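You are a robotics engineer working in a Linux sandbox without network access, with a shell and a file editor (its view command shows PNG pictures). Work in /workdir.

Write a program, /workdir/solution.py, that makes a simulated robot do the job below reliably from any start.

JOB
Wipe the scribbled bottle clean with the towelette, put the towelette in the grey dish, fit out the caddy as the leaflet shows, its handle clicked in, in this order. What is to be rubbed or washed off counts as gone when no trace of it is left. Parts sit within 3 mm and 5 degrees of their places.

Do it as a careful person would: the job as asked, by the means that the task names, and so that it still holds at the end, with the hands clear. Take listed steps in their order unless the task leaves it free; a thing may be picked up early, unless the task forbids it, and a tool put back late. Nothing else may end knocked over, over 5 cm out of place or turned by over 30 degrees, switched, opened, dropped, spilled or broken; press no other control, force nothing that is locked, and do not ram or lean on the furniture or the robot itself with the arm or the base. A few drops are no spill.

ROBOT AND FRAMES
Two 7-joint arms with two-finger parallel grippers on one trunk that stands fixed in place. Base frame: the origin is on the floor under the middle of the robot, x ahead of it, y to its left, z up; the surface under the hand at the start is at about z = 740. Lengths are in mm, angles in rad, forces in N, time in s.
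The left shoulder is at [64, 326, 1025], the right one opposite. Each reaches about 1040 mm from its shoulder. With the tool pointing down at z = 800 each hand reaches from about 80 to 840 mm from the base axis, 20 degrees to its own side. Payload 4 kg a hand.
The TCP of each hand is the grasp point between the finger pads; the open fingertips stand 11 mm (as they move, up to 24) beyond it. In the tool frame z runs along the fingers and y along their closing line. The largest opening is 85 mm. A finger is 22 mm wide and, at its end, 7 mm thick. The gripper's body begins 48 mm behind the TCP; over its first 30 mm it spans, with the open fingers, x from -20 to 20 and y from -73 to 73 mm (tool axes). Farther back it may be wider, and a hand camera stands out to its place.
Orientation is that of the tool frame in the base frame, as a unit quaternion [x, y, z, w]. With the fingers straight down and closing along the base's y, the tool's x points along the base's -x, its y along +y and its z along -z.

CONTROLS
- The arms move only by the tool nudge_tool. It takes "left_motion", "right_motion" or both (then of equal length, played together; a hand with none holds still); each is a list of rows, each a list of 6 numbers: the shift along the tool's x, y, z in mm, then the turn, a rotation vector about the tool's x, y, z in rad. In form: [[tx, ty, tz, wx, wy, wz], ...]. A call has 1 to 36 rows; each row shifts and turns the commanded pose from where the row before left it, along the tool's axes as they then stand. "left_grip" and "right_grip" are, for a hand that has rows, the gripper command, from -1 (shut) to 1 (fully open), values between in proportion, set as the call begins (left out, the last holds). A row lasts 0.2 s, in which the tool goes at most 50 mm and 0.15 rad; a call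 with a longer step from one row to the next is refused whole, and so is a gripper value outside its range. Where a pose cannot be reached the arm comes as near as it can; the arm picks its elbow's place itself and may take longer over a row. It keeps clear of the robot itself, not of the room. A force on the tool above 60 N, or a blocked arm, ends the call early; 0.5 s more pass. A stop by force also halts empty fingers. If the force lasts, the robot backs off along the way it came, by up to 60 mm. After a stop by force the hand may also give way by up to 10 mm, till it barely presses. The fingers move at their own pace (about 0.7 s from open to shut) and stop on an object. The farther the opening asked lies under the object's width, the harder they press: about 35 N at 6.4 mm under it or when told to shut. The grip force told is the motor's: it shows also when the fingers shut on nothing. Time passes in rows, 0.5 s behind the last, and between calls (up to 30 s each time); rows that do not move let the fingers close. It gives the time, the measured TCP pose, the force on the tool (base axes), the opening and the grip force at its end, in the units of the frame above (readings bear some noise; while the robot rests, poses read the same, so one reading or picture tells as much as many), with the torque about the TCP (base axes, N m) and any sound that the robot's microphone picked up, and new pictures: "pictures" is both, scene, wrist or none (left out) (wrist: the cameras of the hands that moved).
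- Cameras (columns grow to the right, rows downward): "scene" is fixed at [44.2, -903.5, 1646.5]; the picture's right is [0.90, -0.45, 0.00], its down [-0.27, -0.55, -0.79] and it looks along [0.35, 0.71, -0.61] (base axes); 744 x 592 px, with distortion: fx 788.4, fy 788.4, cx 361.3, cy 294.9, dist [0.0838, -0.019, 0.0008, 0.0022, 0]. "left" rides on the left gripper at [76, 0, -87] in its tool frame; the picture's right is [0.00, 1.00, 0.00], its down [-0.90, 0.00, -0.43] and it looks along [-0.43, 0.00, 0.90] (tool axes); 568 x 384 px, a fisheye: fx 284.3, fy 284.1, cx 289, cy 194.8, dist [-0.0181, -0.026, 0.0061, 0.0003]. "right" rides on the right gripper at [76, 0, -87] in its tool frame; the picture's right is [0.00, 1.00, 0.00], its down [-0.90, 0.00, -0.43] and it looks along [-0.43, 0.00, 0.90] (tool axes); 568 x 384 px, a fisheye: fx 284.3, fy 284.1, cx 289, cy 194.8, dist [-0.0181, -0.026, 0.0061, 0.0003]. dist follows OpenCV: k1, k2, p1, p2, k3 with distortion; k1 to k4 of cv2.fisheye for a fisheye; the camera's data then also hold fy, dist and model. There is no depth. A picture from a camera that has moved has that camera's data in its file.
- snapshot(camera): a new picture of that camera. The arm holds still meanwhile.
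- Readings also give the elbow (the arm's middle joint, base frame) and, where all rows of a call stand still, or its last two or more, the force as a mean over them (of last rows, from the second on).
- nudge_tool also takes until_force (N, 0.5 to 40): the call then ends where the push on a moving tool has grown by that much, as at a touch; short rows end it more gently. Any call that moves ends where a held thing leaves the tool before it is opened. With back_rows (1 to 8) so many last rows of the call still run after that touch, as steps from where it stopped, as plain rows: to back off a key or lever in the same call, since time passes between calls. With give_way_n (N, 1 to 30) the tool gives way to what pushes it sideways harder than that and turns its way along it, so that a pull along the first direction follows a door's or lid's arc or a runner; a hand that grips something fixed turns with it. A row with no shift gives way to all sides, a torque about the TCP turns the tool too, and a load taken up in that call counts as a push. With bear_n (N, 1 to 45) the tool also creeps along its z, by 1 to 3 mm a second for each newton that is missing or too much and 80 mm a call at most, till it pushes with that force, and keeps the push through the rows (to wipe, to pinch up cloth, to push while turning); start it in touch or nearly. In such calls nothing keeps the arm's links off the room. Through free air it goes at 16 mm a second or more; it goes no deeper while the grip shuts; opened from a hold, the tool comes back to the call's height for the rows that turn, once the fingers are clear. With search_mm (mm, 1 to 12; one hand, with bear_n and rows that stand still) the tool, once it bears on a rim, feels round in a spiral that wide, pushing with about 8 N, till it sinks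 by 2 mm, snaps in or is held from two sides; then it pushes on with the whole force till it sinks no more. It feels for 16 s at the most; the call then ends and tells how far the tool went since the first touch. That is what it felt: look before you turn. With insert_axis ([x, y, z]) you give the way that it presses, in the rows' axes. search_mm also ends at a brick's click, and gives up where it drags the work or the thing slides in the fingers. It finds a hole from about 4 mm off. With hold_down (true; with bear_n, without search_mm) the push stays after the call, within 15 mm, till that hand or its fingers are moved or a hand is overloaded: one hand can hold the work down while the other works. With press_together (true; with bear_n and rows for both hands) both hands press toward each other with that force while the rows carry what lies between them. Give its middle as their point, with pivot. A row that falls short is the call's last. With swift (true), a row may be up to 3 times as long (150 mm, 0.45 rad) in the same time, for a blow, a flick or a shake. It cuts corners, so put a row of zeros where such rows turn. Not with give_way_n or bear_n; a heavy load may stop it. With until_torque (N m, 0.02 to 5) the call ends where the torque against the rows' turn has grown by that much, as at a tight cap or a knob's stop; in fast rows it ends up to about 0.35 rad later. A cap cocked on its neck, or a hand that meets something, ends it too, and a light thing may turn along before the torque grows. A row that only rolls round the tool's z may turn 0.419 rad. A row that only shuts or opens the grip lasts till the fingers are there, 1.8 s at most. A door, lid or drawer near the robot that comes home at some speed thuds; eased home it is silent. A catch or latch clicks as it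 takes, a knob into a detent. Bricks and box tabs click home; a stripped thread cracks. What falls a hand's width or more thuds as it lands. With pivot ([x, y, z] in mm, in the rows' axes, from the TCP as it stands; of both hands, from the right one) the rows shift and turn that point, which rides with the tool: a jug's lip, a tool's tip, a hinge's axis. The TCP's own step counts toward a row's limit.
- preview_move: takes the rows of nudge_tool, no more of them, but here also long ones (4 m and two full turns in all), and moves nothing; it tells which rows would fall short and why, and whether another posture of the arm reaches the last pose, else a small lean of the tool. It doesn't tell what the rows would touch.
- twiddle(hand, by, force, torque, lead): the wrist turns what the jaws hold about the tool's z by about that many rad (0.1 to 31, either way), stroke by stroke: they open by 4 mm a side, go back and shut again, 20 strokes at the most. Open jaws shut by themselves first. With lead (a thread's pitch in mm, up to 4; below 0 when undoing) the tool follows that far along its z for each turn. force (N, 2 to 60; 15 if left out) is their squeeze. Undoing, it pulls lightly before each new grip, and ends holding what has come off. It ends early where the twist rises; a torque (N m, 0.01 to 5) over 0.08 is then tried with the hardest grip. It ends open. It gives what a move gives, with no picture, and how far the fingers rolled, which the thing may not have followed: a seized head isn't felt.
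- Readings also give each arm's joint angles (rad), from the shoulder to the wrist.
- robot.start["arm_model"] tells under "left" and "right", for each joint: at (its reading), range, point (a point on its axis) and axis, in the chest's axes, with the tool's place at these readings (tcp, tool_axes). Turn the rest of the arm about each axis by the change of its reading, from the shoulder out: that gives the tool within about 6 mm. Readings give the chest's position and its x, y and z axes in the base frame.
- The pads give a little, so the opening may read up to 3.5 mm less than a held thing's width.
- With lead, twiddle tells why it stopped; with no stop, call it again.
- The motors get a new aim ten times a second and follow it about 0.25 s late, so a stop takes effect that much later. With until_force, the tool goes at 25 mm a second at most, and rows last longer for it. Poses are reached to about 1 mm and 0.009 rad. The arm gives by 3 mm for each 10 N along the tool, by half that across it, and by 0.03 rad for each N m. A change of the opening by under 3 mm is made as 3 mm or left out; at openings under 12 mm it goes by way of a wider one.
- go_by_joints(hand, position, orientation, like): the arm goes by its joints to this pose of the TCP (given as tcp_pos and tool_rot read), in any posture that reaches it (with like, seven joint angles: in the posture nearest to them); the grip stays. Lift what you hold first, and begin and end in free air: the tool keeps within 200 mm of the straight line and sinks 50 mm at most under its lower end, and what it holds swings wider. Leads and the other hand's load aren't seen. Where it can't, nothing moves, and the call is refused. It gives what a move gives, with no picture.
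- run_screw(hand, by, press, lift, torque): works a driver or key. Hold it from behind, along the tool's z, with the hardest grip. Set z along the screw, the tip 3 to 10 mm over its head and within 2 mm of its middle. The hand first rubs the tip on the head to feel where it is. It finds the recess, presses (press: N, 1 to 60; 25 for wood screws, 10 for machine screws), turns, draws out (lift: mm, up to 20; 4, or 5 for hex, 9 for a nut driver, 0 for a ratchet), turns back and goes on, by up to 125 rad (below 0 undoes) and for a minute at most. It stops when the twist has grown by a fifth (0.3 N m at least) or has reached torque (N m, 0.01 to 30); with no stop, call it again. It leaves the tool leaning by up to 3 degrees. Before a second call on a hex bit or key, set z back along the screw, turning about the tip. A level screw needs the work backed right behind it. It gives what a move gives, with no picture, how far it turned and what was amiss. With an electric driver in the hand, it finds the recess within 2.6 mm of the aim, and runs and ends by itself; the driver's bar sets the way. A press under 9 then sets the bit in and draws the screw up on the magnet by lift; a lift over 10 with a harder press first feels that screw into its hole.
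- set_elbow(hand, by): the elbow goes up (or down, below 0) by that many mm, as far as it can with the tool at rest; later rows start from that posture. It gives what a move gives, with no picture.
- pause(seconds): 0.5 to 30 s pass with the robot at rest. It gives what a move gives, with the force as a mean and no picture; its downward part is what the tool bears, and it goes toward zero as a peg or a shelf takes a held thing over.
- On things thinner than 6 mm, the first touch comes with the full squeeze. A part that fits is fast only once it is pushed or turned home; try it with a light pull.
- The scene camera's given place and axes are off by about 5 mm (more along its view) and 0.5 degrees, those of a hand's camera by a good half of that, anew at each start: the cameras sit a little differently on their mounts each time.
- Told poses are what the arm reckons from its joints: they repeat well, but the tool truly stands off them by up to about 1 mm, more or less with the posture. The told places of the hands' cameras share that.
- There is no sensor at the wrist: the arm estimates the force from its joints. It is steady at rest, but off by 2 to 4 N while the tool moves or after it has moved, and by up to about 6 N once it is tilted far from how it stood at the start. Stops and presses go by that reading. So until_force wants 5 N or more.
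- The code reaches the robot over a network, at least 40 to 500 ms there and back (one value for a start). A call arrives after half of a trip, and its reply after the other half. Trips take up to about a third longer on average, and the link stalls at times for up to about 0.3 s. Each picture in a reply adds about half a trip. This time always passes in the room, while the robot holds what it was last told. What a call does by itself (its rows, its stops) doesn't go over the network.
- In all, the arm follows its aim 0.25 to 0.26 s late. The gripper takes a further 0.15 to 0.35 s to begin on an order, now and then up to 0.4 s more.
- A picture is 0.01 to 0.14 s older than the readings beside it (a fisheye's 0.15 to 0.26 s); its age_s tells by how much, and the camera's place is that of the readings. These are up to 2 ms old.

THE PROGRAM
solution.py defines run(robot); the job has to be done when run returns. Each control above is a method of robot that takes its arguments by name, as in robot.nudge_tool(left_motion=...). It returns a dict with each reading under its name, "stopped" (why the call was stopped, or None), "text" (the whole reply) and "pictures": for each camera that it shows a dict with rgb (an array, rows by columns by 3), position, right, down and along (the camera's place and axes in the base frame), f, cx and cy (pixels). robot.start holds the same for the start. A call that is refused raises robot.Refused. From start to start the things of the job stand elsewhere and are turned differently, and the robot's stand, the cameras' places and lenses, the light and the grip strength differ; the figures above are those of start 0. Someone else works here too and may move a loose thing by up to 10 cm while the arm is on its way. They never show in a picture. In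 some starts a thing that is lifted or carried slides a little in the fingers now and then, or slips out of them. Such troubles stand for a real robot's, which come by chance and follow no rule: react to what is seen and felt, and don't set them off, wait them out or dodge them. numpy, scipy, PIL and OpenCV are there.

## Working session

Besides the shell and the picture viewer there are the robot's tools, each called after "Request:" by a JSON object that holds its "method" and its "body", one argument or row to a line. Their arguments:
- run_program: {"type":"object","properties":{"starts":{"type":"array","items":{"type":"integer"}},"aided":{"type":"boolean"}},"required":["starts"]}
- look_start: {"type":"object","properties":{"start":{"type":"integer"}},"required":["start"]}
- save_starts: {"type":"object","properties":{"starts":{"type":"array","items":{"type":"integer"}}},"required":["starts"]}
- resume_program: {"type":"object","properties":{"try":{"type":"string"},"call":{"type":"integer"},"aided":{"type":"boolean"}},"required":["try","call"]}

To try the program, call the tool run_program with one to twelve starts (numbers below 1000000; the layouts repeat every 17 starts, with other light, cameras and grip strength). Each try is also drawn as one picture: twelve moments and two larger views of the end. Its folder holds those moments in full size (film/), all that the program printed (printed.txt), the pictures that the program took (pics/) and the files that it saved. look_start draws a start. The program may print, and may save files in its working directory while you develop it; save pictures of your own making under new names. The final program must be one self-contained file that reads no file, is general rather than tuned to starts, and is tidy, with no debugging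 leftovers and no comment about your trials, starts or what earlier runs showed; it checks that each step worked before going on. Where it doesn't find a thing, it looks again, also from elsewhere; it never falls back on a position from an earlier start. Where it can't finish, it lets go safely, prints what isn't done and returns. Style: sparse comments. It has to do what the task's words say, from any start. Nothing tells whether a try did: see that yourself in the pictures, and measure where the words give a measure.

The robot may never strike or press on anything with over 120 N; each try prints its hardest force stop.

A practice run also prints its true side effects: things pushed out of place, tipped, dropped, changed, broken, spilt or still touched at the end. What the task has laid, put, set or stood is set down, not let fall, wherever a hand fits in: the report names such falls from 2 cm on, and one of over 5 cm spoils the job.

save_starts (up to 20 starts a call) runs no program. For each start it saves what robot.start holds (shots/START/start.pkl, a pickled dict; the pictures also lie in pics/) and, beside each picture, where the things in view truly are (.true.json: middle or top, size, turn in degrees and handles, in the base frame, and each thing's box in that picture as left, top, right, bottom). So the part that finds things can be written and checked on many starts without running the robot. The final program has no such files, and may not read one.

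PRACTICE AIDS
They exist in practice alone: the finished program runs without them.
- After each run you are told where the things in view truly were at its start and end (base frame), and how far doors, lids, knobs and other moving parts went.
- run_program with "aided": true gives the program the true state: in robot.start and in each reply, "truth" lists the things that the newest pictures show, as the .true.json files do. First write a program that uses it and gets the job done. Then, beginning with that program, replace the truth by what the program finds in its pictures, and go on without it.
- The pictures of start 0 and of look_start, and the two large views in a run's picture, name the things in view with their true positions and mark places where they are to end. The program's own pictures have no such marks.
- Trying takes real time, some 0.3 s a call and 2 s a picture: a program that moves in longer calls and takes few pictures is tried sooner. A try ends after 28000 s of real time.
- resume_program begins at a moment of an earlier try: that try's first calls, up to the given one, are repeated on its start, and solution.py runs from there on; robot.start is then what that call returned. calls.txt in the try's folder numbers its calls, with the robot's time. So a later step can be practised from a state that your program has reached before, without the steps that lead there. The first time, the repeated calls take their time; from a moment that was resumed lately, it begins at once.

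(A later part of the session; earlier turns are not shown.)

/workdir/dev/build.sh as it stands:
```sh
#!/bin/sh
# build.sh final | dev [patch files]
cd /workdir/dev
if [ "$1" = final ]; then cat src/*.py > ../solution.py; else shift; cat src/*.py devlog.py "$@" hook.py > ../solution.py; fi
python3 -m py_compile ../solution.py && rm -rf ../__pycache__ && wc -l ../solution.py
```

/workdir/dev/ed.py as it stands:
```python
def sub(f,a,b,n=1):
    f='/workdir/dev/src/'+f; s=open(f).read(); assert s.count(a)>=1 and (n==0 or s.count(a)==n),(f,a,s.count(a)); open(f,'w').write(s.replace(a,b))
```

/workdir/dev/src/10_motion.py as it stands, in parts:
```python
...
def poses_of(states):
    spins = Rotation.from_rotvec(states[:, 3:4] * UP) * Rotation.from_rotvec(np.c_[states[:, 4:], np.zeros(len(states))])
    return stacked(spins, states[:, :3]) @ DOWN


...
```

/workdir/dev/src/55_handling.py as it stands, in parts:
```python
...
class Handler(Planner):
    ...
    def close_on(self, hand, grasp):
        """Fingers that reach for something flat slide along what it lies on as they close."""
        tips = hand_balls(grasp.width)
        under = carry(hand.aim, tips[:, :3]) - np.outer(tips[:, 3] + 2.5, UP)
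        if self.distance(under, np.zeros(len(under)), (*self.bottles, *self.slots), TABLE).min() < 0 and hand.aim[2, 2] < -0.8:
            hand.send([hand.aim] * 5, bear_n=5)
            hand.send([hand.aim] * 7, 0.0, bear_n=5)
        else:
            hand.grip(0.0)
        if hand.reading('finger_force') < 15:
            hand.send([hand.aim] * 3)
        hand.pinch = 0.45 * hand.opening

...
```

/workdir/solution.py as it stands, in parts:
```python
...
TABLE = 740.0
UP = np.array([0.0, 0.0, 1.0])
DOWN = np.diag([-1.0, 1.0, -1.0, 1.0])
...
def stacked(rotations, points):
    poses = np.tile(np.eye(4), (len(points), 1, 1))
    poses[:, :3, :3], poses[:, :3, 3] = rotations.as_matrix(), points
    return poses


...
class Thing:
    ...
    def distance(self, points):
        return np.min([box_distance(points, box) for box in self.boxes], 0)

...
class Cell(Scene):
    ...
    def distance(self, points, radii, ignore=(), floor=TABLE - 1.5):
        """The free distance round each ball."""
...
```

```bash
cd /workdir/dev; python3 - <<'E'
from ed import sub
sub('10_motion.py','''    spins = Rotation.from_rotvec(states[:, 3:4] * UP) * Rotation.from_rotvec(np.c_[states[:, 4:], np.zeros(len(states))])
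    return stacked(spins, states[:, :3]) @ DOWN
''','''    leans = Rotation.from_rotvec(np.c_[states[:, 4:], np.zeros(len(states))])
    return stacked(Rotation.from_rotvec(states[:, 3:4] * UP) * leans, states[:, :3]) @ DOWN
''')
sub('55_handling.py','''        if self.distance(under, np.zeros(len(under)), (*self.bottles, *self.slots), TABLE).min() < 0 and hand.aim[2, 2] < -0.8:
''','''        free = self.distance(under, np.zeros(len(under)), (*self.bottles, *self.slots), TABLE).min()
        if free < 0 and hand.aim[2, 2] < -0.8:
''')
E
./build.sh final; cp ../solution.py /workdir/dev/final_v1.py; cat rep.py; cat t/final.py; ls ../runs/024_start152; cat ../runs/024_start152/printed.txt | tail -5
```

```text
3054 ../solution.py
"""rep.py RUNPREFIX : compact report"""
import sys,glob,re,pickle,math,numpy as np
from collections import Counter
SH={'scribbled bottle':'co','hair oil bottle':'oi','bath foam bottle':'fo','hand cream tube':'tu','deodorant stick':'de','talc shaker':'ta'}
for d in sorted(glob.glob(f'/workdir/runs/{sys.argv[1]}*'),key=lambda d:int(d.split('start')[-1])):
    L=open(d+'/out.txt').read().splitlines(); log=pickle.load(open(d+'/log.pkl','rb'))
    takes=Counter(re.search(r'take \w+ (.*) <',l)[1].split()[-1 if 'divider' not in l else 0][:4] for l in L if re.match(r' *\[\d+\] take (left|right)',l))
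    print('==',d.split('/')[-1],'calls',len(log),'takes',' '.join(f'{k}{v}' for k,v in takes.items()),'side',sum('side_view' in l for l in L),'rest',sum('set_down' in l for l in L),'pass',sum('pass_on' in l for l in L))
    n=0; ev=[]
    for l in L:
        m=re.match(r' *\[(\d+)\]',l); n=m[1] if m else n
        if re.match(r'Trying|Not done|The job|The hands|\w*Error',l):
            t=re.sub(r'Trying again: (the )?| in row.*hand\)|; the commanded.*','',l)[:100]
            if ev and ev[-1][1]==t: ev[-1][2]+=1
            else: ev.append([n,t,1])
    for n,t,k in ev: print('  ',n,t,f'x{k}' if k>1 else '')
    T={}
    for e in log:
        for t in e[2].get('truth',[]):
            if 'centre' in t: T[t['name']]=t
    if 'toiletry caddy' in T:
        c=T['toiletry caddy']; a=math.radians(c['yaw']); R=np.array([[math.cos(a),math.sin(a)],[-math.sin(a),math.cos(a)]]); s=''
        for k,v in SH.items():
            p=R@(np.array(T[k]['centre'][:2])-c['centre'][:2]); q=np.array([round(p[0]/76.3)*76.3,math.copysign(35.2,p[1])])
            s+=f" {v} {np.linalg.norm(p-q):.1f}/{(T[k]['yaw']-c['yaw']+90)%180-90:.0f}"
        print('   true misfit',s)
"""per run: estimated vs true position of each bottle in the caddy frame at the last review"""
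import sys; sys.path.insert(0,"/workdir/dev")
from lab import *
import lab
A=[];B=[]
for d in sorted(glob.glob('/workdir/runs/%s*'%sys.argv[1])):
    log=pickle.load(open(d+'/log.pkl','rb')); sn=pickle.load(open(d+'/snaps.pkl','rb'))[0]
    k=[i for i,s in enumerate(sn) if s[1].startswith('review')]
    if not k: continue
    n,_,S=[s for s in sn[k[-1]:] if s[1].startswith('plan')][0]
    T={}
    for e in log[:n]:
        for t in e[2].get('truth',[]):
            if 'centre' in t: T[NAMES.get(t['name'],t['name'])]=t
    C=S['things']['caddy'][0]; c=T['caddy']; a=yaw_of(C)+wrap(math.radians(c['yaw'])-yaw_of(C),math.pi)
    s=f"{d[-7:]} dyaw {math.degrees(yaw_of(C)-a):4.1f}"; ra=[];rb=[]
    for b in ('conditioner bottle','hair oil','bath foam','hand cream','deodorant','talc'):
        P=S['places'][b][0]; est=(inverse(C)@S['things'][b][0])[:2,3]-P[:2,3]
        tr=carry(inverse(upright(*c['centre'][:2],740,a)),T[b]['centre'])[:2]-P[:2,3]
        sg=np.sign(S['places']['hair oil'][0][1,3]); est*=sg; tr*=sg
        s+=f" {b[:2]} {est[0]:4.1f},{est[1]:4.1f}|{tr[0]:4.1f},{tr[1]:4.1f}"; ra.append(est); rb.append(tr)
    print(s); A.append(ra); B.append(rb)
A,B=np.array(A),np.array(B); print('est',A.mean(0).ravel(),A.std((0,1)));print('true',B.mean(0).ravel(),B.std((0,1)),(A-B).std((0,1)))
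calls.txt
film
film.png
log.pkl
out.txt
pics
printed.txt
snaps.pkl
solution.py
real 2690 cpu 64 [380] let_go 
 [380] recover 
```

Request:
{"method": "run_program", "body": {
  "starts": [162,163,164,165,166,167,168,169,170,171,172,173]
}}

```text
start 162: the program ran to its end; ended at 869 s after 343 calls; force stops 0; side effects: none; picture: runs/025_start162/film.png
truly, at the start (base frame, mm): towelette middle [453.0, 69.0, 745.0], its own corners [[394.0, 142.0, 740.0], [387.0, 13.0, 741.0], [511.0, 1.0, 742.0], [519.0, 137.0, 740.0]], 92% lying open; scribbled bottle middle [675.0, -309.0, 806.0], turned 179.0 degrees; grey dish top [463.0, 340.0, 743.0], turned -90.0 degrees; toiletry caddy middle [636.0, 29.0, 775.0], turned 93.0 degrees; long divider middle [698.0, 377.0, 783.0], turned -68.0 degrees; short divider middle [624.0, 346.0, 783.0], turned -68.0 degrees; short divider middle [661.0, 361.0, 783.0], turned -68.0 degrees; bath foam bottle middle [425.0, -196.0, 803.0], turned 23.0 degrees; hair oil bottle middle [482.0, -271.0, 804.0], turned -177.0 degrees; talc shaker middle [615.0, -181.0, 797.0], turned 154.0 degrees; hand cream tube middle [752.0, -361.0, 800.0], turned -172.0 degrees; deodorant stick middle [504.0, -82.0, 796.0], turned 26.0 degrees; carrying handle middle [735.0, 392.0, 815.0], turned -68.0 degrees; corner cap middle [510.0, 732.0, 764.0], turned 90.0 degrees; rack post middle [568.0, 732.0, 795.0], turned 90.0 degrees; grey dish middle [463.0, 340.0, 751.0], turned -90.0 degrees
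truly, at the end (base frame, mm): towelette middle [477.0, 345.0, 753.0], its own corners [[508.0, 403.0, 761.0], [420.0, 359.0, 744.0], [502.0, 342.0, 744.0], [523.0, 337.0, 755.0]], 35% lying open; scribbled bottle middle [669.0, 107.0, 810.0], turned -87.0 degrees; grey dish top [463.0, 340.0, 743.0], turned -90.0 degrees; toiletry caddy middle [638.0, 29.0, 775.0], turned 93.0 degrees; long divider middle [638.0, 29.0, 782.0], turned -87.0 degrees; short divider middle [636.0, 67.0, 782.0], turned 3.0 degrees; short divider middle [639.0, -9.0, 782.0], turned 3.0 degrees; bath foam bottle middle [677.0, -45.0, 807.0], turned -87.0 degrees; hair oil bottle middle [674.0, 30.0, 808.0], turned -87.0 degrees; talc shaker middle [606.0, -49.0, 801.0], turned 73.0 degrees; hand cream tube middle [598.0, 103.0, 804.0], turned -86.0 degrees; deodorant stick middle [602.0, 27.0, 800.0], turned -89.0 degrees; carrying handle middle [638.0, 29.0, 862.0], turned -87.0 degrees; grey dish middle [463.0, 340.0, 751.0], turned -90.0 degrees; soap saucer middle [496.0, -680.0, 751.0], turned -86.0 degrees; rack post middle [568.0, 732.0, 795.0], turned 90.0 degrees
Trying again: no free way for the right hand
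The job is done.

start 163: the program ran to its end; ended at 707 s after 335 calls; force stops 0; side effects: none; picture: runs/025_start163/film.png
truly, at the start (base frame, mm): towelette middle [503.0, 19.0, 745.0], its own corners [[444.0, 92.0, 740.0], [437.0, -37.0, 741.0], [561.0, -49.0, 742.0], [569.0, 87.0, 740.0]], 92% lying open; scribbled bottle middle [511.0, -325.0, 806.0], turned -63.0 degrees; grey dish top [513.0, 290.0, 743.0], turned -90.0 degrees; toiletry caddy middle [666.0, -8.0, 775.0], turned -87.0 degrees; long divider middle [724.0, 336.0, 783.0], turned -95.0 degrees; short divider middle [645.0, 343.0, 783.0], turned -95.0 degrees; short divider middle [685.0, 339.0, 783.0], turned -95.0 degrees; bath foam bottle middle [811.0, -458.0, 803.0], turned 61.0 degrees; hair oil bottle middle [450.0, -198.0, 804.0], turned -71.0 degrees; talc shaker middle [817.0, -53.0, 797.0], turned -98.0 degrees; hand cream tube middle [782.0, -350.0, 800.0], turned 73.0 degrees; deodorant stick middle [823.0, -255.0, 796.0], turned -136.0 degrees; carrying handle middle [764.0, 332.0, 815.0], turned -95.0 degrees; grey dish middle [513.0, 290.0, 751.0], turned -90.0 degrees
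truly, at the end (base frame, mm): towelette middle [511.0, 284.0, 752.0], its own corners [[451.0, 302.0, 744.0], [467.0, 218.0, 745.0], [582.0, 267.0, 744.0], [541.0, 330.0, 755.0]], 55% lying open; scribbled bottle middle [699.0, 67.0, 810.0], turned 92.0 degrees; grey dish top [513.0, 290.0, 743.0], turned -90.0 degrees; toiletry caddy middle [669.0, -10.0, 775.0], turned -87.0 degrees; long divider middle [669.0, -9.0, 782.0], turned -87.0 degrees; short divider middle [667.0, 28.0, 782.0], turned 3.0 degrees; short divider middle [671.0, -47.0, 782.0], turned -177.0 degrees; bath foam bottle middle [709.0, -84.0, 807.0], turned 93.0 degrees; hair oil bottle middle [705.0, -9.0, 808.0], turned -88.0 degrees; talc shaker middle [638.0, -89.0, 801.0], turned -147.0 degrees; hand cream tube middle [631.0, 64.0, 804.0], turned 93.0 degrees; deodorant stick middle [634.0, -11.0, 800.0], turned -88.0 degrees; carrying handle middle [669.0, -10.0, 862.0], turned -87.0 degrees; grey dish middle [513.0, 290.0, 751.0], turned -90.0 degrees; corner cap middle [560.0, 682.0, 764.0], turned 90.0 degrees; rack post middle [618.0, 682.0, 795.0], turned 90.0 degrees
The job is done.

start 164: the program ran to its end; ended at 821 s after 397 calls; force stops 0; side effects: none; picture: runs/025_start164/film.png
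truly, at the start (base frame, mm): towelette middle [453.0, 19.0, 745.0], its own corners [[394.0, 92.0, 740.0], [387.0, -37.0, 741.0], [511.0, -49.0, 742.0], [519.0, 87.0, 740.0]], 92% lying open; scribbled bottle middle [596.0, -279.0, 806.0], turned -50.0 degrees; grey dish top [463.0, 290.0, 743.0], turned -90.0 degrees; toiletry caddy middle [641.0, -90.0, 775.0], turned -96.0 degrees; long divider middle [675.0, 311.0, 783.0], turned -99.0 degrees; short divider middle [596.0, 324.0, 783.0], turned -99.0 degrees; short divider middle [635.0, 318.0, 783.0], turned -99.0 degrees; bath foam bottle middle [542.0, -381.0, 803.0], turned 122.0 degrees; hair oil bottle middle [776.0, -59.0, 804.0], turned -54.0 degrees; talc shaker middle [797.0, -314.0, 797.0], turned 23.0 degrees; hand cream tube middle [482.0, -235.0, 800.0], turned -21.0 degrees; deodorant stick middle [816.0, -433.0, 796.0], turned 143.0 degrees; carrying handle middle [714.0, 305.0, 815.0], turned -99.0 degrees; grey dish middle [463.0, 290.0, 751.0], turned -90.0 degrees; divider stand middle [655.0, 315.0, 752.0], turned -99.0 degrees
truly, at the end (base frame, mm): towelette middle [440.0, 296.0, 754.0], its own corners [[496.0, 346.0, 750.0], [403.0, 333.0, 744.0], [423.0, 290.0, 744.0], [470.0, 270.0, 774.0]], 43% lying open; scribbled bottle middle [689.0, -25.0, 810.0], turned -97.0 degrees; grey dish top [463.0, 290.0, 743.0], turned -90.0 degrees; toiletry caddy middle [646.0, -97.0, 775.0], turned -97.0 degrees; long divider middle [646.0, -97.0, 782.0], turned -97.0 degrees; short divider middle [650.0, -59.0, 782.0], turned -7.0 degrees; short divider middle [641.0, -135.0, 782.0], turned -7.0 degrees; bath foam bottle middle [671.0, -178.0, 807.0], turned -96.0 degrees; hair oil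 bottle middle [682.0, -101.0, 808.0], turned -97.0 degrees; talc shaker middle [602.0, -169.0, 801.0], turned -50.0 degrees; hand cream tube middle [620.0, -17.0, 804.0], turned 84.0 degrees; deodorant stick middle [610.0, -95.0, 800.0], turned -96.0 degrees; carrying handle middle [646.0, -97.0, 862.0], turned -97.0 degrees; grey dish middle [463.0, 290.0, 751.0], turned -90.0 degrees; rack post middle [568.0, 682.0, 795.0], turned 90.0 degrees; corner cap middle [510.0, 682.0, 764.0], turned 90.0 degrees
Trying again: the first short divider did not go in
The job is done.

start 165: the program ran to its end; ended at 716 s after 359 calls; force stops 0; side effects: none; picture: runs/025_start165/film.png
truly, at the start (base frame, mm): towelette middle [453.0, 119.0, 745.0], its own corners [[394.0, 192.0, 740.0], [387.0, 63.0, 741.0], [511.0, 51.0, 742.0], [519.0, 187.0, 740.0]], 92% lying open; scribbled bottle middle [451.0, -81.0, 806.0], turned 139.0 degrees; grey dish top [463.0, 390.0, 743.0], turned -90.0 degrees; toiletry caddy middle [619.0, 92.0, 775.0], turned 85.0 degrees; long divider middle [691.0, 441.0, 783.0], turned -103.0 degrees; short divider middle [613.0, 459.0, 783.0], turned -103.0 degrees; short divider middle [652.0, 450.0, 783.0], turned -103.0 degrees; bath foam bottle middle [402.0, -266.0, 803.0], turned -54.0 degrees; hair oil bottle middle [753.0, 78.0, 804.0], turned -80.0 degrees; talc shaker middle [622.0, -337.0, 797.0], turned 150.0 degrees; hand cream tube middle [607.0, -206.0, 800.0], turned 123.0 degrees; deodorant stick middle [477.0, -324.0, 796.0], turned 18.0 degrees; carrying handle middle [730.0, 432.0, 815.0], turned -103.0 degrees; grey dish middle [463.0, 390.0, 751.0], turned -90.0 degrees; divider stand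 middle [672.0, 445.0, 752.0], turned -103.0 degrees
truly, at the end (base frame, mm): towelette middle [477.0, 391.0, 752.0], its own corners [[427.0, 330.0, 763.0], [492.0, 382.0, 748.0], [524.0, 428.0, 755.0], [426.0, 446.0, 745.0]], 57% lying open; scribbled bottle middle [660.0, 165.0, 810.0], turned -95.0 degrees; grey dish top [463.0, 390.0, 743.0], turned -90.0 degrees; toiletry caddy middle [619.0, 91.0, 775.0], turned 85.0 degrees; long divider middle [619.0, 91.0, 782.0], turned -95.0 degrees; short divider middle [622.0, 129.0, 782.0], turned -5.0 degrees; short divider middle [616.0, 53.0, 782.0], turned -5.0 degrees; bath foam bottle middle [649.0, 12.0, 807.0], turned -95.0 degrees; hair oil bottle middle [655.0, 87.0, 808.0], turned -94.0 degrees; talc shaker middle [578.0, 18.0, 801.0], turned -112.0 degrees; hand cream tube middle [590.0, 171.0, 804.0], turned 85.0 degrees; deodorant stick middle [584.0, 93.0, 800.0], turned 84.0 degrees; carrying handle middle [619.0, 91.0, 862.0], turned -95.0 degrees; grey dish middle [463.0, 390.0, 751.0], turned -90.0 degrees; soap saucer middle [496.0, -630.0, 751.0], turned -86.0 degrees; orange miniature middle [637.0, -620.0, 779.0], turned -90.0 degrees
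Trying again: the deodorant hangs awry in the fingers
The job is done.

start 166: the program ran to its end; ended at 747 s after 353 calls; force stops 0; side effects: none; picture: runs/025_start166/film.png
truly, at the start (base frame, mm): towelette middle [453.0, 169.0, 745.0], its own corners [[394.0, 242.0, 740.0], [387.0, 113.0, 741.0], [511.0, 101.0, 742.0], [519.0, 237.0, 740.0]], 92% lying open; scribbled bottle middle [658.0, -122.0, 806.0], turned -61.0 degrees; grey dish top [463.0, 440.0, 743.0], turned -90.0 degrees; toiletry caddy middle [625.0, 185.0, 775.0], turned -95.0 degrees; long divider middle [689.0, 496.0, 783.0], turned -78.0 degrees; short divider middle [611.0, 479.0, 783.0], turned -78.0 degrees; short divider middle [650.0, 488.0, 783.0], turned -78.0 degrees; bath foam bottle middle [572.0, -73.0, 803.0], turned -60.0 degrees; hair oil bottle middle [604.0, -251.0, 804.0], turned -140.0 degrees; talc shaker middle [680.0, -20.0, 797.0], turned 158.0 degrees; hand cream tube middle [497.0, -284.0, 800.0], turned -27.0 degrees; deodorant stick middle [459.0, -94.0, 796.0], turned 41.0 degrees; carrying handle middle [728.0, 505.0, 815.0], turned -78.0 degrees; grey dish middle [463.0, 440.0, 751.0], turned -90.0 degrees
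truly, at the end (base frame, mm): towelette middle [469.0, 444.0, 754.0], its own corners [[501.0, 434.0, 772.0], [524.0, 501.0, 744.0], [403.0, 471.0, 744.0], [451.0, 417.0, 780.0]], 48% lying open; scribbled bottle middle [668.0, 259.0, 810.0], turned -94.0 degrees; toiletry caddy middle [626.0, 185.0, 775.0], turned -95.0 degrees; long divider middle [626.0, 185.0, 782.0], turned -95.0 degrees; short divider middle [629.0, 223.0, 782.0], turned -5.0 degrees; short divider middle [623.0, 147.0, 782.0], turned -5.0 degrees; bath foam bottle middle [655.0, 107.0, 807.0], turned 85.0 degrees; hair oil bottle middle [662.0, 183.0, 808.0], turned -95.0 degrees; talc shaker middle [585.0, 111.0, 801.0], turned 15.0 degrees; hand cream tube middle [597.0, 264.0, 804.0], turned 85.0 degrees; deodorant stick middle [591.0, 188.0, 800.0], turned -95.0 degrees; carrying handle middle [626.0, 185.0, 862.0], turned -95.0 degrees; grey dish middle [463.0, 440.0, 751.0], turned -90.0 degrees; soap saucer middle [496.0, -580.0, 751.0], turned -86.0 degrees; orange miniature middle [637.0, -570.0, 779.0], turned -90.0 degrees; guest soap middle [428.0, -665.0, 753.0], turned -98.0 degrees
The job is done.

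start 167: the program ran to its end; ended at 855 s after 350 calls; force stops 0; side effects: none; picture: runs/025_start167/film.png
truly, at the start (base frame, mm): towelette middle [403.0, 19.0, 745.0], its own corners [[344.0, 92.0, 740.0], [337.0, -37.0, 741.0], [461.0, -49.0, 742.0], [469.0, 87.0, 740.0]], 92% lying open; scribbled bottle middle [458.0, -294.0, 806.0], turned -157.0 degrees; grey dish top [413.0, 290.0, 743.0], turned -90.0 degrees; toiletry caddy middle [576.0, -30.0, 775.0], turned -92.0 degrees; long divider middle [677.0, 329.0, 783.0], turned -99.0 degrees; short divider middle [598.0, 342.0, 783.0], turned -99.0 degrees; short divider middle [637.0, 335.0, 783.0], turned -99.0 degrees; bath foam bottle middle [452.0, -122.0, 803.0], turned 114.0 degrees; hair oil bottle middle [721.0, 96.0, 804.0], turned -148.0 degrees; talc shaker middle [473.0, -443.0, 797.0], turned -45.0 degrees; hand cream tube middle [700.0, -321.0, 800.0], turned 176.0 degrees; deodorant stick middle [554.0, -284.0, 796.0], turned -43.0 degrees; carrying handle middle [716.0, 323.0, 815.0], turned -99.0 degrees; grey dish middle [413.0, 290.0, 751.0], turned -90.0 degrees; divider stand middle [657.0, 332.0, 752.0], turned -99.0 degrees
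truly, at the end (base frame, mm): towelette middle [418.0, 293.0, 754.0], its own corners [[397.0, 266.0, 774.0], [481.0, 253.0, 744.0], [441.0, 363.0, 749.0], [373.0, 323.0, 757.0]], 44% lying open; scribbled bottle middle [618.0, 44.0, 810.0], turned -94.0 degrees; grey dish top [413.0, 290.0, 743.0], turned -90.0 degrees; toiletry caddy middle [579.0, -30.0, 775.0], turned -93.0 degrees; long divider middle [579.0, -30.0, 782.0], turned -93.0 degrees; short divider middle [580.0, 8.0, 782.0], turned -3.0 degrees; short divider middle [577.0, -68.0, 782.0], turned -3.0 degrees; bath foam bottle middle [609.0, -107.0, 807.0], turned -91.0 degrees; hair oil bottle middle [613.0, -33.0, 808.0], turned -95.0 degrees; talc shaker middle [540.0, -104.0, 801.0], turned 6.0 degrees; hand cream tube middle [548.0, 47.0, 804.0], turned 87.0 degrees; deodorant stick middle [544.0, -28.0, 800.0], turned 87.0 degrees; carrying handle middle [579.0, -30.0, 862.0], turned -93.0 degrees; grey dish middle [413.0, 290.0, 751.0], turned -90.0 degrees; rack post middle [576.0, 682.0, 795.0], turned 90.0 degrees; divider stand middle [657.0, 332.0, 752.0], turned -99.0 degrees
Trying again: the left hand was stopped: stopped in row 3 (left hand): the held thing left the tool; the commanded pose is now the measured one
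The job is done.

start 168: the program ran to its end; ended at 752 s after 355 calls; force stops 0; side effects: none; picture: runs/025_start168/film.png
truly, at the start (base frame, mm): towelette middle [403.0, 119.0, 745.0], its own corners [[344.0, 192.0, 740.0], [337.0, 63.0, 741.0], [461.0, 51.0, 742.0], [469.0, 187.0, 740.0]], 92% lying open; scribbled bottle middle [585.0, -148.0, 806.0], turned 61.0 degrees; grey dish top [413.0, 390.0, 743.0], turned -90.0 degrees; toiletry caddy middle [570.0, 87.0, 775.0], turned -82.0 degrees; long divider middle [660.0, 416.0, 783.0], turned -107.0 degrees; short divider middle [584.0, 439.0, 783.0], turned -107.0 degrees; short divider middle [622.0, 427.0, 783.0], turned -107.0 degrees; bath foam bottle middle [487.0, -171.0, 803.0], turned 79.0 degrees; hair oil bottle middle [598.0, -238.0, 804.0], turned 65.0 degrees; talc shaker middle [396.0, -280.0, 797.0], turned -64.0 degrees; hand cream tube middle [365.0, -167.0, 800.0], turned 71.0 degrees; deodorant stick middle [413.0, -44.0, 796.0], turned 102.0 degrees; carrying handle middle [698.0, 404.0, 815.0], turned -107.0 degrees; grey dish middle [413.0, 390.0, 751.0], turned -90.0 degrees; leaflet middle [804.0, -5.0, 873.0], turned -89.0 degrees
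truly, at the end (base frame, mm): towelette middle [423.0, 414.0, 754.0], its own corners [[398.0, 387.0, 775.0], [475.0, 365.0, 745.0], [450.0, 482.0, 747.0], [389.0, 460.0, 772.0]], 45% lying open; scribbled bottle middle [596.0, 167.0, 810.0], turned -83.0 degrees; grey dish top [413.0, 390.0, 743.0], turned -90.0 degrees; toiletry caddy middle [571.0, 87.0, 775.0], turned -83.0 degrees; long divider middle [571.0, 87.0, 782.0], turned -83.0 degrees; short divider middle [567.0, 125.0, 782.0], turned 7.0 degrees; short divider middle [576.0, 49.0, 782.0], turned 7.0 degrees; bath foam bottle middle [616.0, 16.0, 807.0], turned -82.0 degrees; hair oil bottle middle [608.0, 92.0, 808.0], turned -84.0 degrees; talc shaker middle [546.0, 7.0, 801.0], turned 179.0 degrees; hand cream tube middle [526.0, 159.0, 804.0], turned -80.0 degrees; deodorant stick middle [536.0, 82.0, 800.0], turned -82.0 degrees; carrying handle middle [571.0, 87.0, 862.0], turned -83.0 degrees; grey dish middle [413.0, 390.0, 751.0], turned -90.0 degrees; soap saucer middle [446.0, -630.0, 751.0], turned -86.0 degrees; orange miniature middle [587.0, -620.0, 779.0], turned -90.0 degrees
The job is done.

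start 169: the program ran to its end; ended at 860 s after 351 calls; force stops 0; side effects: none; picture: runs/025_start169/film.png
truly, at the start (base frame, mm): towelette middle [403.0, 19.0, 745.0], its own corners [[344.0, 92.0, 740.0], [337.0, -37.0, 741.0], [461.0, -49.0, 742.0], [469.0, 87.0, 740.0]], 92% lying open; scribbled bottle middle [405.0, -305.0, 806.0], turned 35.0 degrees; grey dish top [413.0, 290.0, 743.0], turned -90.0 degrees; toiletry caddy middle [601.0, 6.0, 775.0], turned 64.0 degrees; long divider middle [602.0, 339.0, 783.0], turned -92.0 degrees; short divider middle [522.0, 342.0, 783.0], turned -92.0 degrees; short divider middle [562.0, 340.0, 783.0], turned -92.0 degrees; bath foam bottle middle [493.0, -196.0, 803.0], turned -70.0 degrees; hair oil bottle middle [688.0, -250.0, 804.0], turned -34.0 degrees; talc shaker middle [528.0, -377.0, 797.0], turned -122.0 degrees; hand cream tube middle [385.0, -390.0, 800.0], turned -65.0 degrees; deodorant stick middle [775.0, -407.0, 796.0], turned -70.0 degrees; carrying handle middle [642.0, 338.0, 815.0], turned -92.0 degrees; grey dish middle [413.0, 290.0, 751.0], turned -90.0 degrees
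truly, at the end (base frame, mm): towelette middle [418.0, 287.0, 754.0], its own corners [[408.0, 230.0, 755.0], [482.0, 245.0, 748.0], [430.0, 357.0, 748.0], [372.0, 300.0, 789.0]], 51% lying open; scribbled bottle middle [667.0, 59.0, 810.0], turned -115.0 degrees; grey dish top [413.0, 290.0, 743.0], turned -90.0 degrees; toiletry caddy middle [602.0, 6.0, 775.0], turned 64.0 degrees; long divider middle [602.0, 6.0, 782.0], turned -116.0 degrees; short divider middle [618.0, 40.0, 782.0], turned -26.0 degrees; short divider middle [585.0, -28.0, 782.0], turned -26.0 degrees; bath foam bottle middle [600.0, -79.0, 807.0], turned 65.0 degrees; hair oil bottle middle [632.0, -10.0, 808.0], turned -115.0 degrees; talc shaker middle [537.0, -47.0, 801.0], turned -14.0 degrees; hand cream tube middle [603.0, 90.0, 804.0], turned -116.0 degrees; deodorant stick middle [571.0, 21.0, 800.0], turned 63.0 degrees; carrying handle middle [602.0, 6.0, 862.0], turned -116.0 degrees; grey dish middle [413.0, 290.0, 751.0], turned -90.0 degrees; divider stand middle [582.0, 340.0, 752.0], turned -92.0 degrees; soap saucer middle [446.0, -730.0, 751.0], turned -86.0 degrees
Trying again: the caddy is not where it was
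The job is done.

start 170: the program ran to its end; ended at 821 s after 353 calls; force stops 0; side effects: none; picture: runs/025_start170/film.png
truly, at the start (base frame, mm): towelette middle [353.0, 119.0, 745.0], its own corners [[294.0, 192.0, 740.0], [287.0, 63.0, 741.0], [411.0, 51.0, 742.0], [419.0, 187.0, 740.0]], 92% lying open; scribbled bottle middle [676.0, 154.0, 806.0], turned -114.0 degrees; grey dish top [363.0, 390.0, 743.0], turned -90.0 degrees; toiletry caddy middle [552.0, 113.0, 775.0], turned -87.0 degrees; long divider middle [600.0, 413.0, 783.0], turned -82.0 degrees; short divider middle [521.0, 402.0, 783.0], turned -82.0 degrees; short divider middle [561.0, 407.0, 783.0], turned -82.0 degrees; bath foam bottle middle [361.0, -162.0, 803.0], turned 156.0 degrees; hair oil bottle middle [583.0, -138.0, 804.0], turned 59.0 degrees; talc shaker middle [360.0, 5.0, 797.0], turned 10.0 degrees; hand cream tube middle [515.0, -319.0, 800.0], turned 124.0 degrees; deodorant stick middle [333.0, -277.0, 796.0], turned 79.0 degrees; carrying handle middle [640.0, 419.0, 815.0], turned -82.0 degrees; grey dish middle [363.0, 390.0, 751.0], turned -90.0 degrees; divider stand middle [581.0, 410.0, 752.0], turned -82.0 degrees
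truly, at the end (base frame, mm): towelette middle [365.0, 379.0, 754.0], its own corners [[418.0, 438.0, 757.0], [315.0, 414.0, 765.0], [360.0, 311.0, 748.0], [412.0, 326.0, 747.0]], 53% lying open; scribbled bottle middle [585.0, 195.0, 810.0], turned -89.0 degrees; toiletry caddy middle [553.0, 117.0, 775.0], turned -89.0 degrees; long divider middle [553.0, 117.0, 782.0], turned -88.0 degrees; short divider middle [552.0, 155.0, 782.0], turned 1.0 degrees; short divider middle [554.0, 79.0, 782.0], turned 1.0 degrees; bath foam bottle middle [591.0, 42.0, 807.0], turned -89.0 degrees; hair oil bottle middle [587.0, 118.0, 808.0], turned -88.0 degrees; talc shaker middle [519.0, 41.0, 801.0], turned -38.0 degrees; hand cream tube middle [515.0, 193.0, 804.0], turned -88.0 degrees; deodorant stick middle [517.0, 116.0, 800.0], turned 91.0 degrees; carrying handle middle [553.0, 117.0, 862.0], turned -89.0 degrees; grey dish middle [363.0, 390.0, 751.0], turned -90.0 degrees; orange miniature middle [537.0, -620.0, 779.0], turned -90.0 degrees; divider stand middle [581.0, 410.0, 752.0], turned -82.0 degrees; soap saucer middle [396.0, -630.0, 751.0], turned -86.0 degrees
Trying again: the first short divider did not go in
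The job is done.

start 171: the program ran to its end; ended at 929 s after 382 calls; force stops 0; side effects: none; picture: runs/025_start171/film.png
truly, at the start (base frame, mm): towelette middle [453.0, -31.0, 745.0], its own corners [[394.0, 42.0, 740.0], [387.0, -87.0, 741.0], [511.0, -99.0, 742.0], [519.0, 37.0, 740.0]], 92% lying open; scribbled bottle middle [683.0, -266.0, 806.0], turned -81.0 degrees; grey dish top [463.0, 240.0, 743.0], turned -90.0 degrees; toiletry caddy middle [632.0, -86.0, 775.0], turned 92.0 degrees; long divider middle [729.0, 291.0, 783.0], turned -87.0 degrees; short divider middle [649.0, 288.0, 783.0], turned -87.0 degrees; short divider middle [689.0, 289.0, 783.0], turned -87.0 degrees; bath foam bottle middle [481.0, -308.0, 803.0], turned 176.0 degrees; hair oil bottle middle [529.0, -436.0, 804.0], turned -5.0 degrees; talc shaker middle [568.0, -288.0, 797.0], turned -157.0 degrees; hand cream tube middle [755.0, -272.0, 800.0], turned -102.0 degrees; deodorant stick middle [598.0, -412.0, 796.0], turned -81.0 degrees; carrying handle middle [769.0, 293.0, 815.0], turned -87.0 degrees; rack post middle [568.0, 632.0, 795.0], turned 90.0 degrees; corner cap middle [510.0, 632.0, 764.0], turned 90.0 degrees; rack post middle [568.0, 684.0, 795.0], turned 90.0 degrees
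truly, at the end (base frame, mm): towelette middle [463.0, 243.0, 754.0], its own corners [[522.0, 224.0, 755.0], [500.0, 307.0, 744.0], [394.0, 275.0, 744.0], [428.0, 180.0, 775.0]], 54% lying open; scribbled bottle middle [668.0, -10.0, 810.0], turned -87.0 degrees; grey dish top [463.0, 240.0, 743.0], turned -90.0 degrees; toiletry caddy middle [635.0, -88.0, 775.0], turned 92.0 degrees; long divider middle [635.0, -88.0, 782.0], turned -88.0 degrees; short divider middle [633.0, -50.0, 782.0], turned 2.0 degrees; short divider middle [635.0, -126.0, 782.0], turned -178.0 degrees; bath foam bottle middle [673.0, -163.0, 807.0], turned 91.0 degrees; hair oil bottle middle [671.0, -86.0, 808.0], turned -88.0 degrees; talc shaker middle [602.0, -163.0, 801.0], turned -137.0 degrees; hand cream tube middle [597.0, -14.0, 804.0], turned -88.0 degrees; deodorant stick middle [598.0, -88.0, 800.0], turned 92.0 degrees; carrying handle middle [635.0, -88.0, 862.0], turned -88.0 degrees; grey dish middle [463.0, 240.0, 751.0], turned -90.0 degrees
Trying again: the hand cream is not where it was
The job is done.

start 172: the program ran to its end; ended at 640 s after 304 calls; force stops 0; side effects: none; picture: runs/025_start172/film.png
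truly, at the start (base frame, mm): towelette middle [503.0, 119.0, 745.0], its own corners [[444.0, 192.0, 740.0], [437.0, 63.0, 741.0], [561.0, 51.0, 742.0], [569.0, 187.0, 740.0]], 92% lying open; scribbled bottle middle [451.0, -115.0, 806.0], turned -25.0 degrees; grey dish top [513.0, 390.0, 743.0], turned -90.0 degrees; toiletry caddy middle [661.0, 92.0, 775.0], turned -84.0 degrees; long divider middle [735.0, 440.0, 783.0], turned -81.0 degrees; short divider middle [656.0, 427.0, 783.0], turned -81.0 degrees; short divider middle [695.0, 434.0, 783.0], turned -81.0 degrees; bath foam bottle middle [608.0, -145.0, 803.0], turned -140.0 degrees; hair oil bottle middle [476.0, -14.0, 804.0], turned -84.0 degrees; talc shaker middle [751.0, -164.0, 797.0], turned -62.0 degrees; hand cream tube middle [716.0, -89.0, 800.0], turned 22.0 degrees; deodorant stick middle [605.0, -340.0, 796.0], turned -56.0 degrees; carrying handle middle [774.0, 447.0, 815.0], turned -81.0 degrees; grey dish middle [513.0, 390.0, 751.0], turned -90.0 degrees; divider stand middle [715.0, 437.0, 752.0], turned -81.0 degrees
truly, at the end (base frame, mm): towelette middle [515.0, 392.0, 755.0], its own corners [[569.0, 360.0, 766.0], [563.0, 452.0, 765.0], [448.0, 417.0, 755.0], [464.0, 340.0, 749.0]], 57% lying open; scribbled bottle middle [689.0, 169.0, 810.0], turned -85.0 degrees; grey dish top [513.0, 390.0, 743.0], turned -90.0 degrees; toiletry caddy middle [662.0, 90.0, 775.0], turned -84.0 degrees; long divider middle [662.0, 90.0, 782.0], turned -84.0 degrees; short divider middle [659.0, 128.0, 782.0], turned 6.0 degrees; short divider middle [666.0, 53.0, 782.0], turned 6.0 degrees; bath foam bottle middle [705.0, 18.0, 807.0], turned 96.0 degrees; hair oil bottle middle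 [698.0, 93.0, 808.0], turned -83.0 degrees; talc shaker middle [635.0, 11.0, 801.0], turned -82.0 degrees; hand cream tube middle [618.0, 161.0, 804.0], turned -83.0 degrees; deodorant stick middle [628.0, 86.0, 800.0], turned 95.0 degrees; carrying handle middle [662.0, 90.0, 862.0], turned -84.0 degrees; grey dish middle [513.0, 390.0, 751.0], turned -90.0 degrees; soap saucer middle [546.0, -630.0, 751.0], turned -86.0 degrees; guest soap middle [478.0, -715.0, 753.0], turned -98.0 degrees
The job is done.

start 173: the program ran to its end; ended at 675 s after 316 calls; force stops 0; side effects: none; picture: runs/025_start173/film.png
truly, at the start (base frame, mm): towelette middle [403.0, 119.0, 745.0], its own corners [[344.0, 192.0, 740.0], [337.0, 63.0, 741.0], [461.0, 51.0, 742.0], [469.0, 187.0, 740.0]], 92% lying open; scribbled bottle middle [406.0, -214.0, 806.0], turned 111.0 degrees; grey dish top [413.0, 390.0, 743.0], turned -90.0 degrees; toiletry caddy middle [579.0, 87.0, 775.0], turned 91.0 degrees; long divider middle [677.0, 415.0, 783.0], turned -101.0 degrees; short divider middle [599.0, 430.0, 783.0], turned -101.0 degrees; short divider middle [638.0, 423.0, 783.0], turned -101.0 degrees; bath foam bottle middle [714.0, -71.0, 803.0], turned 42.0 degrees; hair oil bottle middle [406.0, -61.0, 804.0], turned -62.0 degrees; talc shaker middle [676.0, -181.0, 797.0], turned 7.0 degrees; hand cream tube middle [592.0, -156.0, 800.0], turned -85.0 degrees; deodorant stick middle [532.0, -89.0, 796.0], turned 13.0 degrees; carrying handle middle [717.0, 408.0, 815.0], turned -101.0 degrees; grey dish middle [413.0, 390.0, 751.0], turned -90.0 degrees
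truly, at the end (base frame, mm): towelette middle [416.0, 382.0, 754.0], its own corners [[387.0, 313.0, 748.0], [490.0, 347.0, 763.0], [452.0, 458.0, 748.0], [342.0, 405.0, 766.0]], 63% lying open; scribbled bottle middle [615.0, 163.0, 810.0], turned 90.0 degrees; grey dish top [413.0, 390.0, 743.0], turned -90.0 degrees; toiletry caddy middle [580.0, 88.0, 775.0], turned 90.0 degrees; long divider middle [580.0, 88.0, 782.0], turned -90.0 degrees; short divider middle [580.0, 126.0, 782.0], turned 0.0 degrees; short divider middle [580.0, 50.0, 782.0], turned 0.0 degrees; bath foam bottle middle [616.0, 11.0, 807.0], turned 90.0 degrees; hair oil bottle middle [616.0, 87.0, 808.0], turned -89.0 degrees; talc shaker middle [546.0, 12.0, 801.0], turned 38.0 degrees; hand cream tube middle [545.0, 163.0, 804.0], turned 90.0 degrees; deodorant stick middle [545.0, 87.0, 800.0], turned -88.0 degrees; carrying handle middle [580.0, 88.0, 862.0], turned -90.0 degrees; grey dish middle [413.0, 390.0, 751.0], turned -90.0 degrees; soap saucer middle [446.0, -630.0, 751.0], turned -86.0 degrees; orange miniature middle [587.0, -620.0, 779.0], turned -90.0 degrees
The job is done.
```

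```bash
cd /workdir/dev; cat > t/endcheck.py <<'E'
import math, numpy as np
# caddy; conditioner, oil, foam, tube, deo, talc; long, short, short; handle   (x, y, yaw) from the end truth
R={
162:[(638,29,93),(669,107,-87),(674,30,-87),(677,-45,-87),(598,103,-86),(602,27,-89),(606,-49,73),(638,29,-87),(636,67,3),(639,-9,3),(638,29,-87)],
163:[(669,-10,-87),(699,67,92),(705,-9,-88),(709,-84,93),(631,64,93),(634,-11,-88),(638,-89,-147),(669,-9,-87),(667,28,3),(671,-47,-177),(669,-10,-87)],
164:[(646,-97,-97),(689,-25,-97),(682,-101,-97),(671,-178,-96),(620,-17,84),(610,-95,-96),(602,-169,-50),(646,-97,-97),(650,-59,-7),(641,-135,-7),(646,-97,-97)],
165:[(619,91,85),(660,165,-95),(655,87,-94),(649,12,-95),(590,171,85),(584,93,84),(578,18,-112),(619,91,-95),(622,129,-5),(616,53,-5),(619,91,-95)],
166:[(626,185,-95),(668,259,-94),(662,183,-95),(655,107,85),(597,264,85),(591,188,-95),(585,111,15),(626,185,-95),(629,223,-5),(623,147,-5),(626,185,-95)],
167:[(579,-30,-93),(618,44,-94),(613,-33,-95),(609,-107,-91),(548,47,87),(544,-28,87),(540,-104,6),(579,-30,-93),(580,8,-3),(577,-68,-3),(579,-30,-93)],
168:[(571,87,-83),(596,167,-83),(608,92,-84),(616,16,-82),(526,159,-80),(536,82,-82),(546,7,179),(571,87,-83),(567,125,7),(576,49,7),(571,87,-83)],
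169:[(602,6,64),(667,59,-115),(632,-10,-115),(600,-79,65),(603,90,-116),(571,21,63),(537,-47,-14),(602,6,-116),(618,40,-26),(585,-28,-26),(602,6,-116)],
170:[(553,117,-89),(585,195,-89),(587,118,-88),(591,42,-89),(515,193,-88),(517,116,91),(519,41,-38),(553,117,-88),(552,155,1),(554,79,1),(553,117,-89)],
171:[(635,-88,92),(668,-10,-87),(671,-86,-88),(673,-163,91),(597,-14,-88),(598,-88,92),(602,-163,-137),(635,-88,-88),(633,-50,2),(635,-126,-178),(635,-88,-88)],
172:[(662,90,-84),(689,169,-85),(698,93,-83),(705,18,96),(618,161,-83),(628,86,95),(635,11,-82),(662,90,-84),(659,128,6),(666,53,6),(662,90,-84)],
173:[(580,88,90),(615,163,90),(616,87,-89),(616,11,90),(545,163,90),(545,87,-88),(546,12,38),(580,88,-90),(580,126,0),(580,50,0),(580,88,-90)]}
P=[(x,y,0) for y in (35.2,-35.2) for x in (-76.3,0,76.3)]+[(0,0,0),(-38,0,90),(38,0,90),(0,0,0)]
N='co oi fo tu de ta lo s1 s2 ha'.split()
for k,(c,*T) in R.items():
    a=c[2] if c[2]<0 else c[2]-180; r=math.radians(a); M=np.array([[math.cos(r),math.sin(r)],[-math.sin(r),math.cos(r)]]); s=''
    for n,t,p in zip(N,T,P):
        per=360 if n=='oi' else 180
        s+=f' {n} {np.linalg.norm(M@(np.array(t[:2])-c[:2])-p[:2]):.1f}/'+('-' if n=='ta' else f'{(t[2]-a-p[2]+per/2)%per-per/2:.0f}')
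    print(k,s)
E
python3 t/endcheck.py; cd ../runs; head -c 900 025_start162/calls.txt; echo; for d in 025_*; do echo $d $(grep -ci "snap\|click" $d/calls.txt) $(ls $d/pics/*.png | wc -l); done; ls 025_start162 025_start162/film; cmp 025_start162/solution.py ../solution.py && echo same
```

```text
162  co 0.2/0 oi 1.2/0 fo 0.4/0 tu 0.9/1 de 0.9/-2 ta 0.8/- lo 0.0/0 s1 0.1/0 s2 1.0/0 ha 0.0/0
163  co 1.6/-1 oi 1.2/-1 fo 0.9/0 tu 1.2/0 de 0.9/-1 ta 1.0/- lo 1.0/0 s1 0.1/0 s2 0.9/0 ha 0.0/0
164  co 1.4/0 oi 1.1/0 fo 1.2/1 tu 0.4/1 de 2.5/1 ta 0.6/- lo 0.0/0 s1 0.7/0 s2 0.5/0 ha 0.0/0
165  co 1.3/0 oi 1.3/1 fo 1.6/0 tu 1.1/0 de 1.1/-1 ta 0.7/- lo 0.0/0 s1 0.3/0 s2 0.3/0 ha 0.0/0
166  co 1.1/1 oi 1.4/0 fo 1.2/0 tu 0.6/0 de 0.1/0 ta 1.3/- lo 0.0/0 s1 0.3/0 s2 0.3/0 ha 0.0/0
167  co 0.4/-1 oi 1.6/-2 fo 1.6/2 tu 1.0/0 de 0.2/0 ta 0.4/- lo 0.0/0 s1 1.0/0 s2 0.1/0 ha 0.0/0
168  co 0.6/0 oi 2.2/-1 fo 0.9/1 tu 0.9/3 de 0.7/1 ta 0.6/- lo 0.0/0 s1 0.7/0 s2 0.5/0 ha 0.0/0
169  co 0.2/1 oi 1.7/1 fo 1.0/1 tu 0.8/0 de 0.8/-1 ta 0.2/- lo 0.0/0 s1 0.7/0 s2 0.4/0 ha 0.0/0
170  co 2.2/0 oi 1.3/1 fo 1.6/0 tu 1.5/1 de 0.9/0 ta 0.9/- lo 0.0/1 s1 0.3/0 s2 0.3/0 ha 0.0/0
171  co 0.7/1 oi 1.1/0 fo 0.2/-1 tu 1.0/0 de 2.2/0 ta 2.5/- lo 0.0/0 s1 0.7/0 s2 1.3/0 ha 0.0/0
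172  co 0.6/-1 oi 1.2/1 fo 0.2/0 tu 1.6/1 de 1.1/-1 ta 0.6/- lo 0.0/0 s1 1.0/0 s2 0.8/0 ha 0.0/0
173  co 1.3/0 oi 1.3/1 fo 1.1/0 tu 1.3/0 de 1.0/2 ta 1.2/- lo 0.0/0 s1 0.0/0 s2 0.0/0 ha 0.0/0
1 11.4 s go_by_joints
2 15.6 s go_by_joints
3 16.8 s nudge_tool
4 17.9 s nudge_tool
5 21.0 s nudge_tool
6 22.2 s nudge_tool
7 28.4 s nudge_tool
8 29.6 s nudge_tool
9 32.6 s nudge_tool
10 33.7 s nudge_tool
11 36.9 s nudge_tool
12 42.9 s nudge_tool
13 44.1 s nudge_tool
14 47.0 s nudge_tool
15 48.2 s nudge_tool
16 54.5 s nudge_tool
17 55.8 s nudge_tool
18 58.8 s nudge_tool
19 59.9 s nudge_tool
20 68.6 s nudge_tool
21 69.8 s nudge_tool
22 76.9 s nudge_tool
23 78.1 s nudge_tool
24 88.1 s nudge_tool
25 89.2 s nudge_tool
26 90.7 s nudge_tool
27 92.7 s nudge_tool
28 94.4 s nudge_tool
29 96.4 s nudge_tool
30 100.5 s nudge_tool
31 102.7 s nudge_tool
32 106.1 s nudge_tool
33 107.3 s nudge_tool
34 108.7 s nudge_tool
35 113.1 s nudge_tool
36 115.2 s nudge_tool
37 116.4 s nudge_tool
38 124.8 s nudge_tool
39 130.1 s nudge_tool
40 153.9 s nudge_tool
41 155.1 s nudge_tool
42 156.5 s nudge_tool
43 158.8 s
025_start162 0 79
025_start163 0 78
025_start164 0 94
025_start165 0 87
025_start166 0 81
025_start167 0 81
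025_start168 0 83
025_start169 0 81
025_start170 0 83
025_start171 0 94
025_start172 0 73
025_start173 0 75
025_start162:
calls.txt
film
film.png
pics
printed.txt
solution.py

025_start162/film:
00_0s.png
01_28s.png
02_69s.png
03_101s.png
04_154s.png
05_198s.png
06_274s.png
07_343s.png
08_429s.png
09_533s.png
10_739s.png
11_869s.png
same
```

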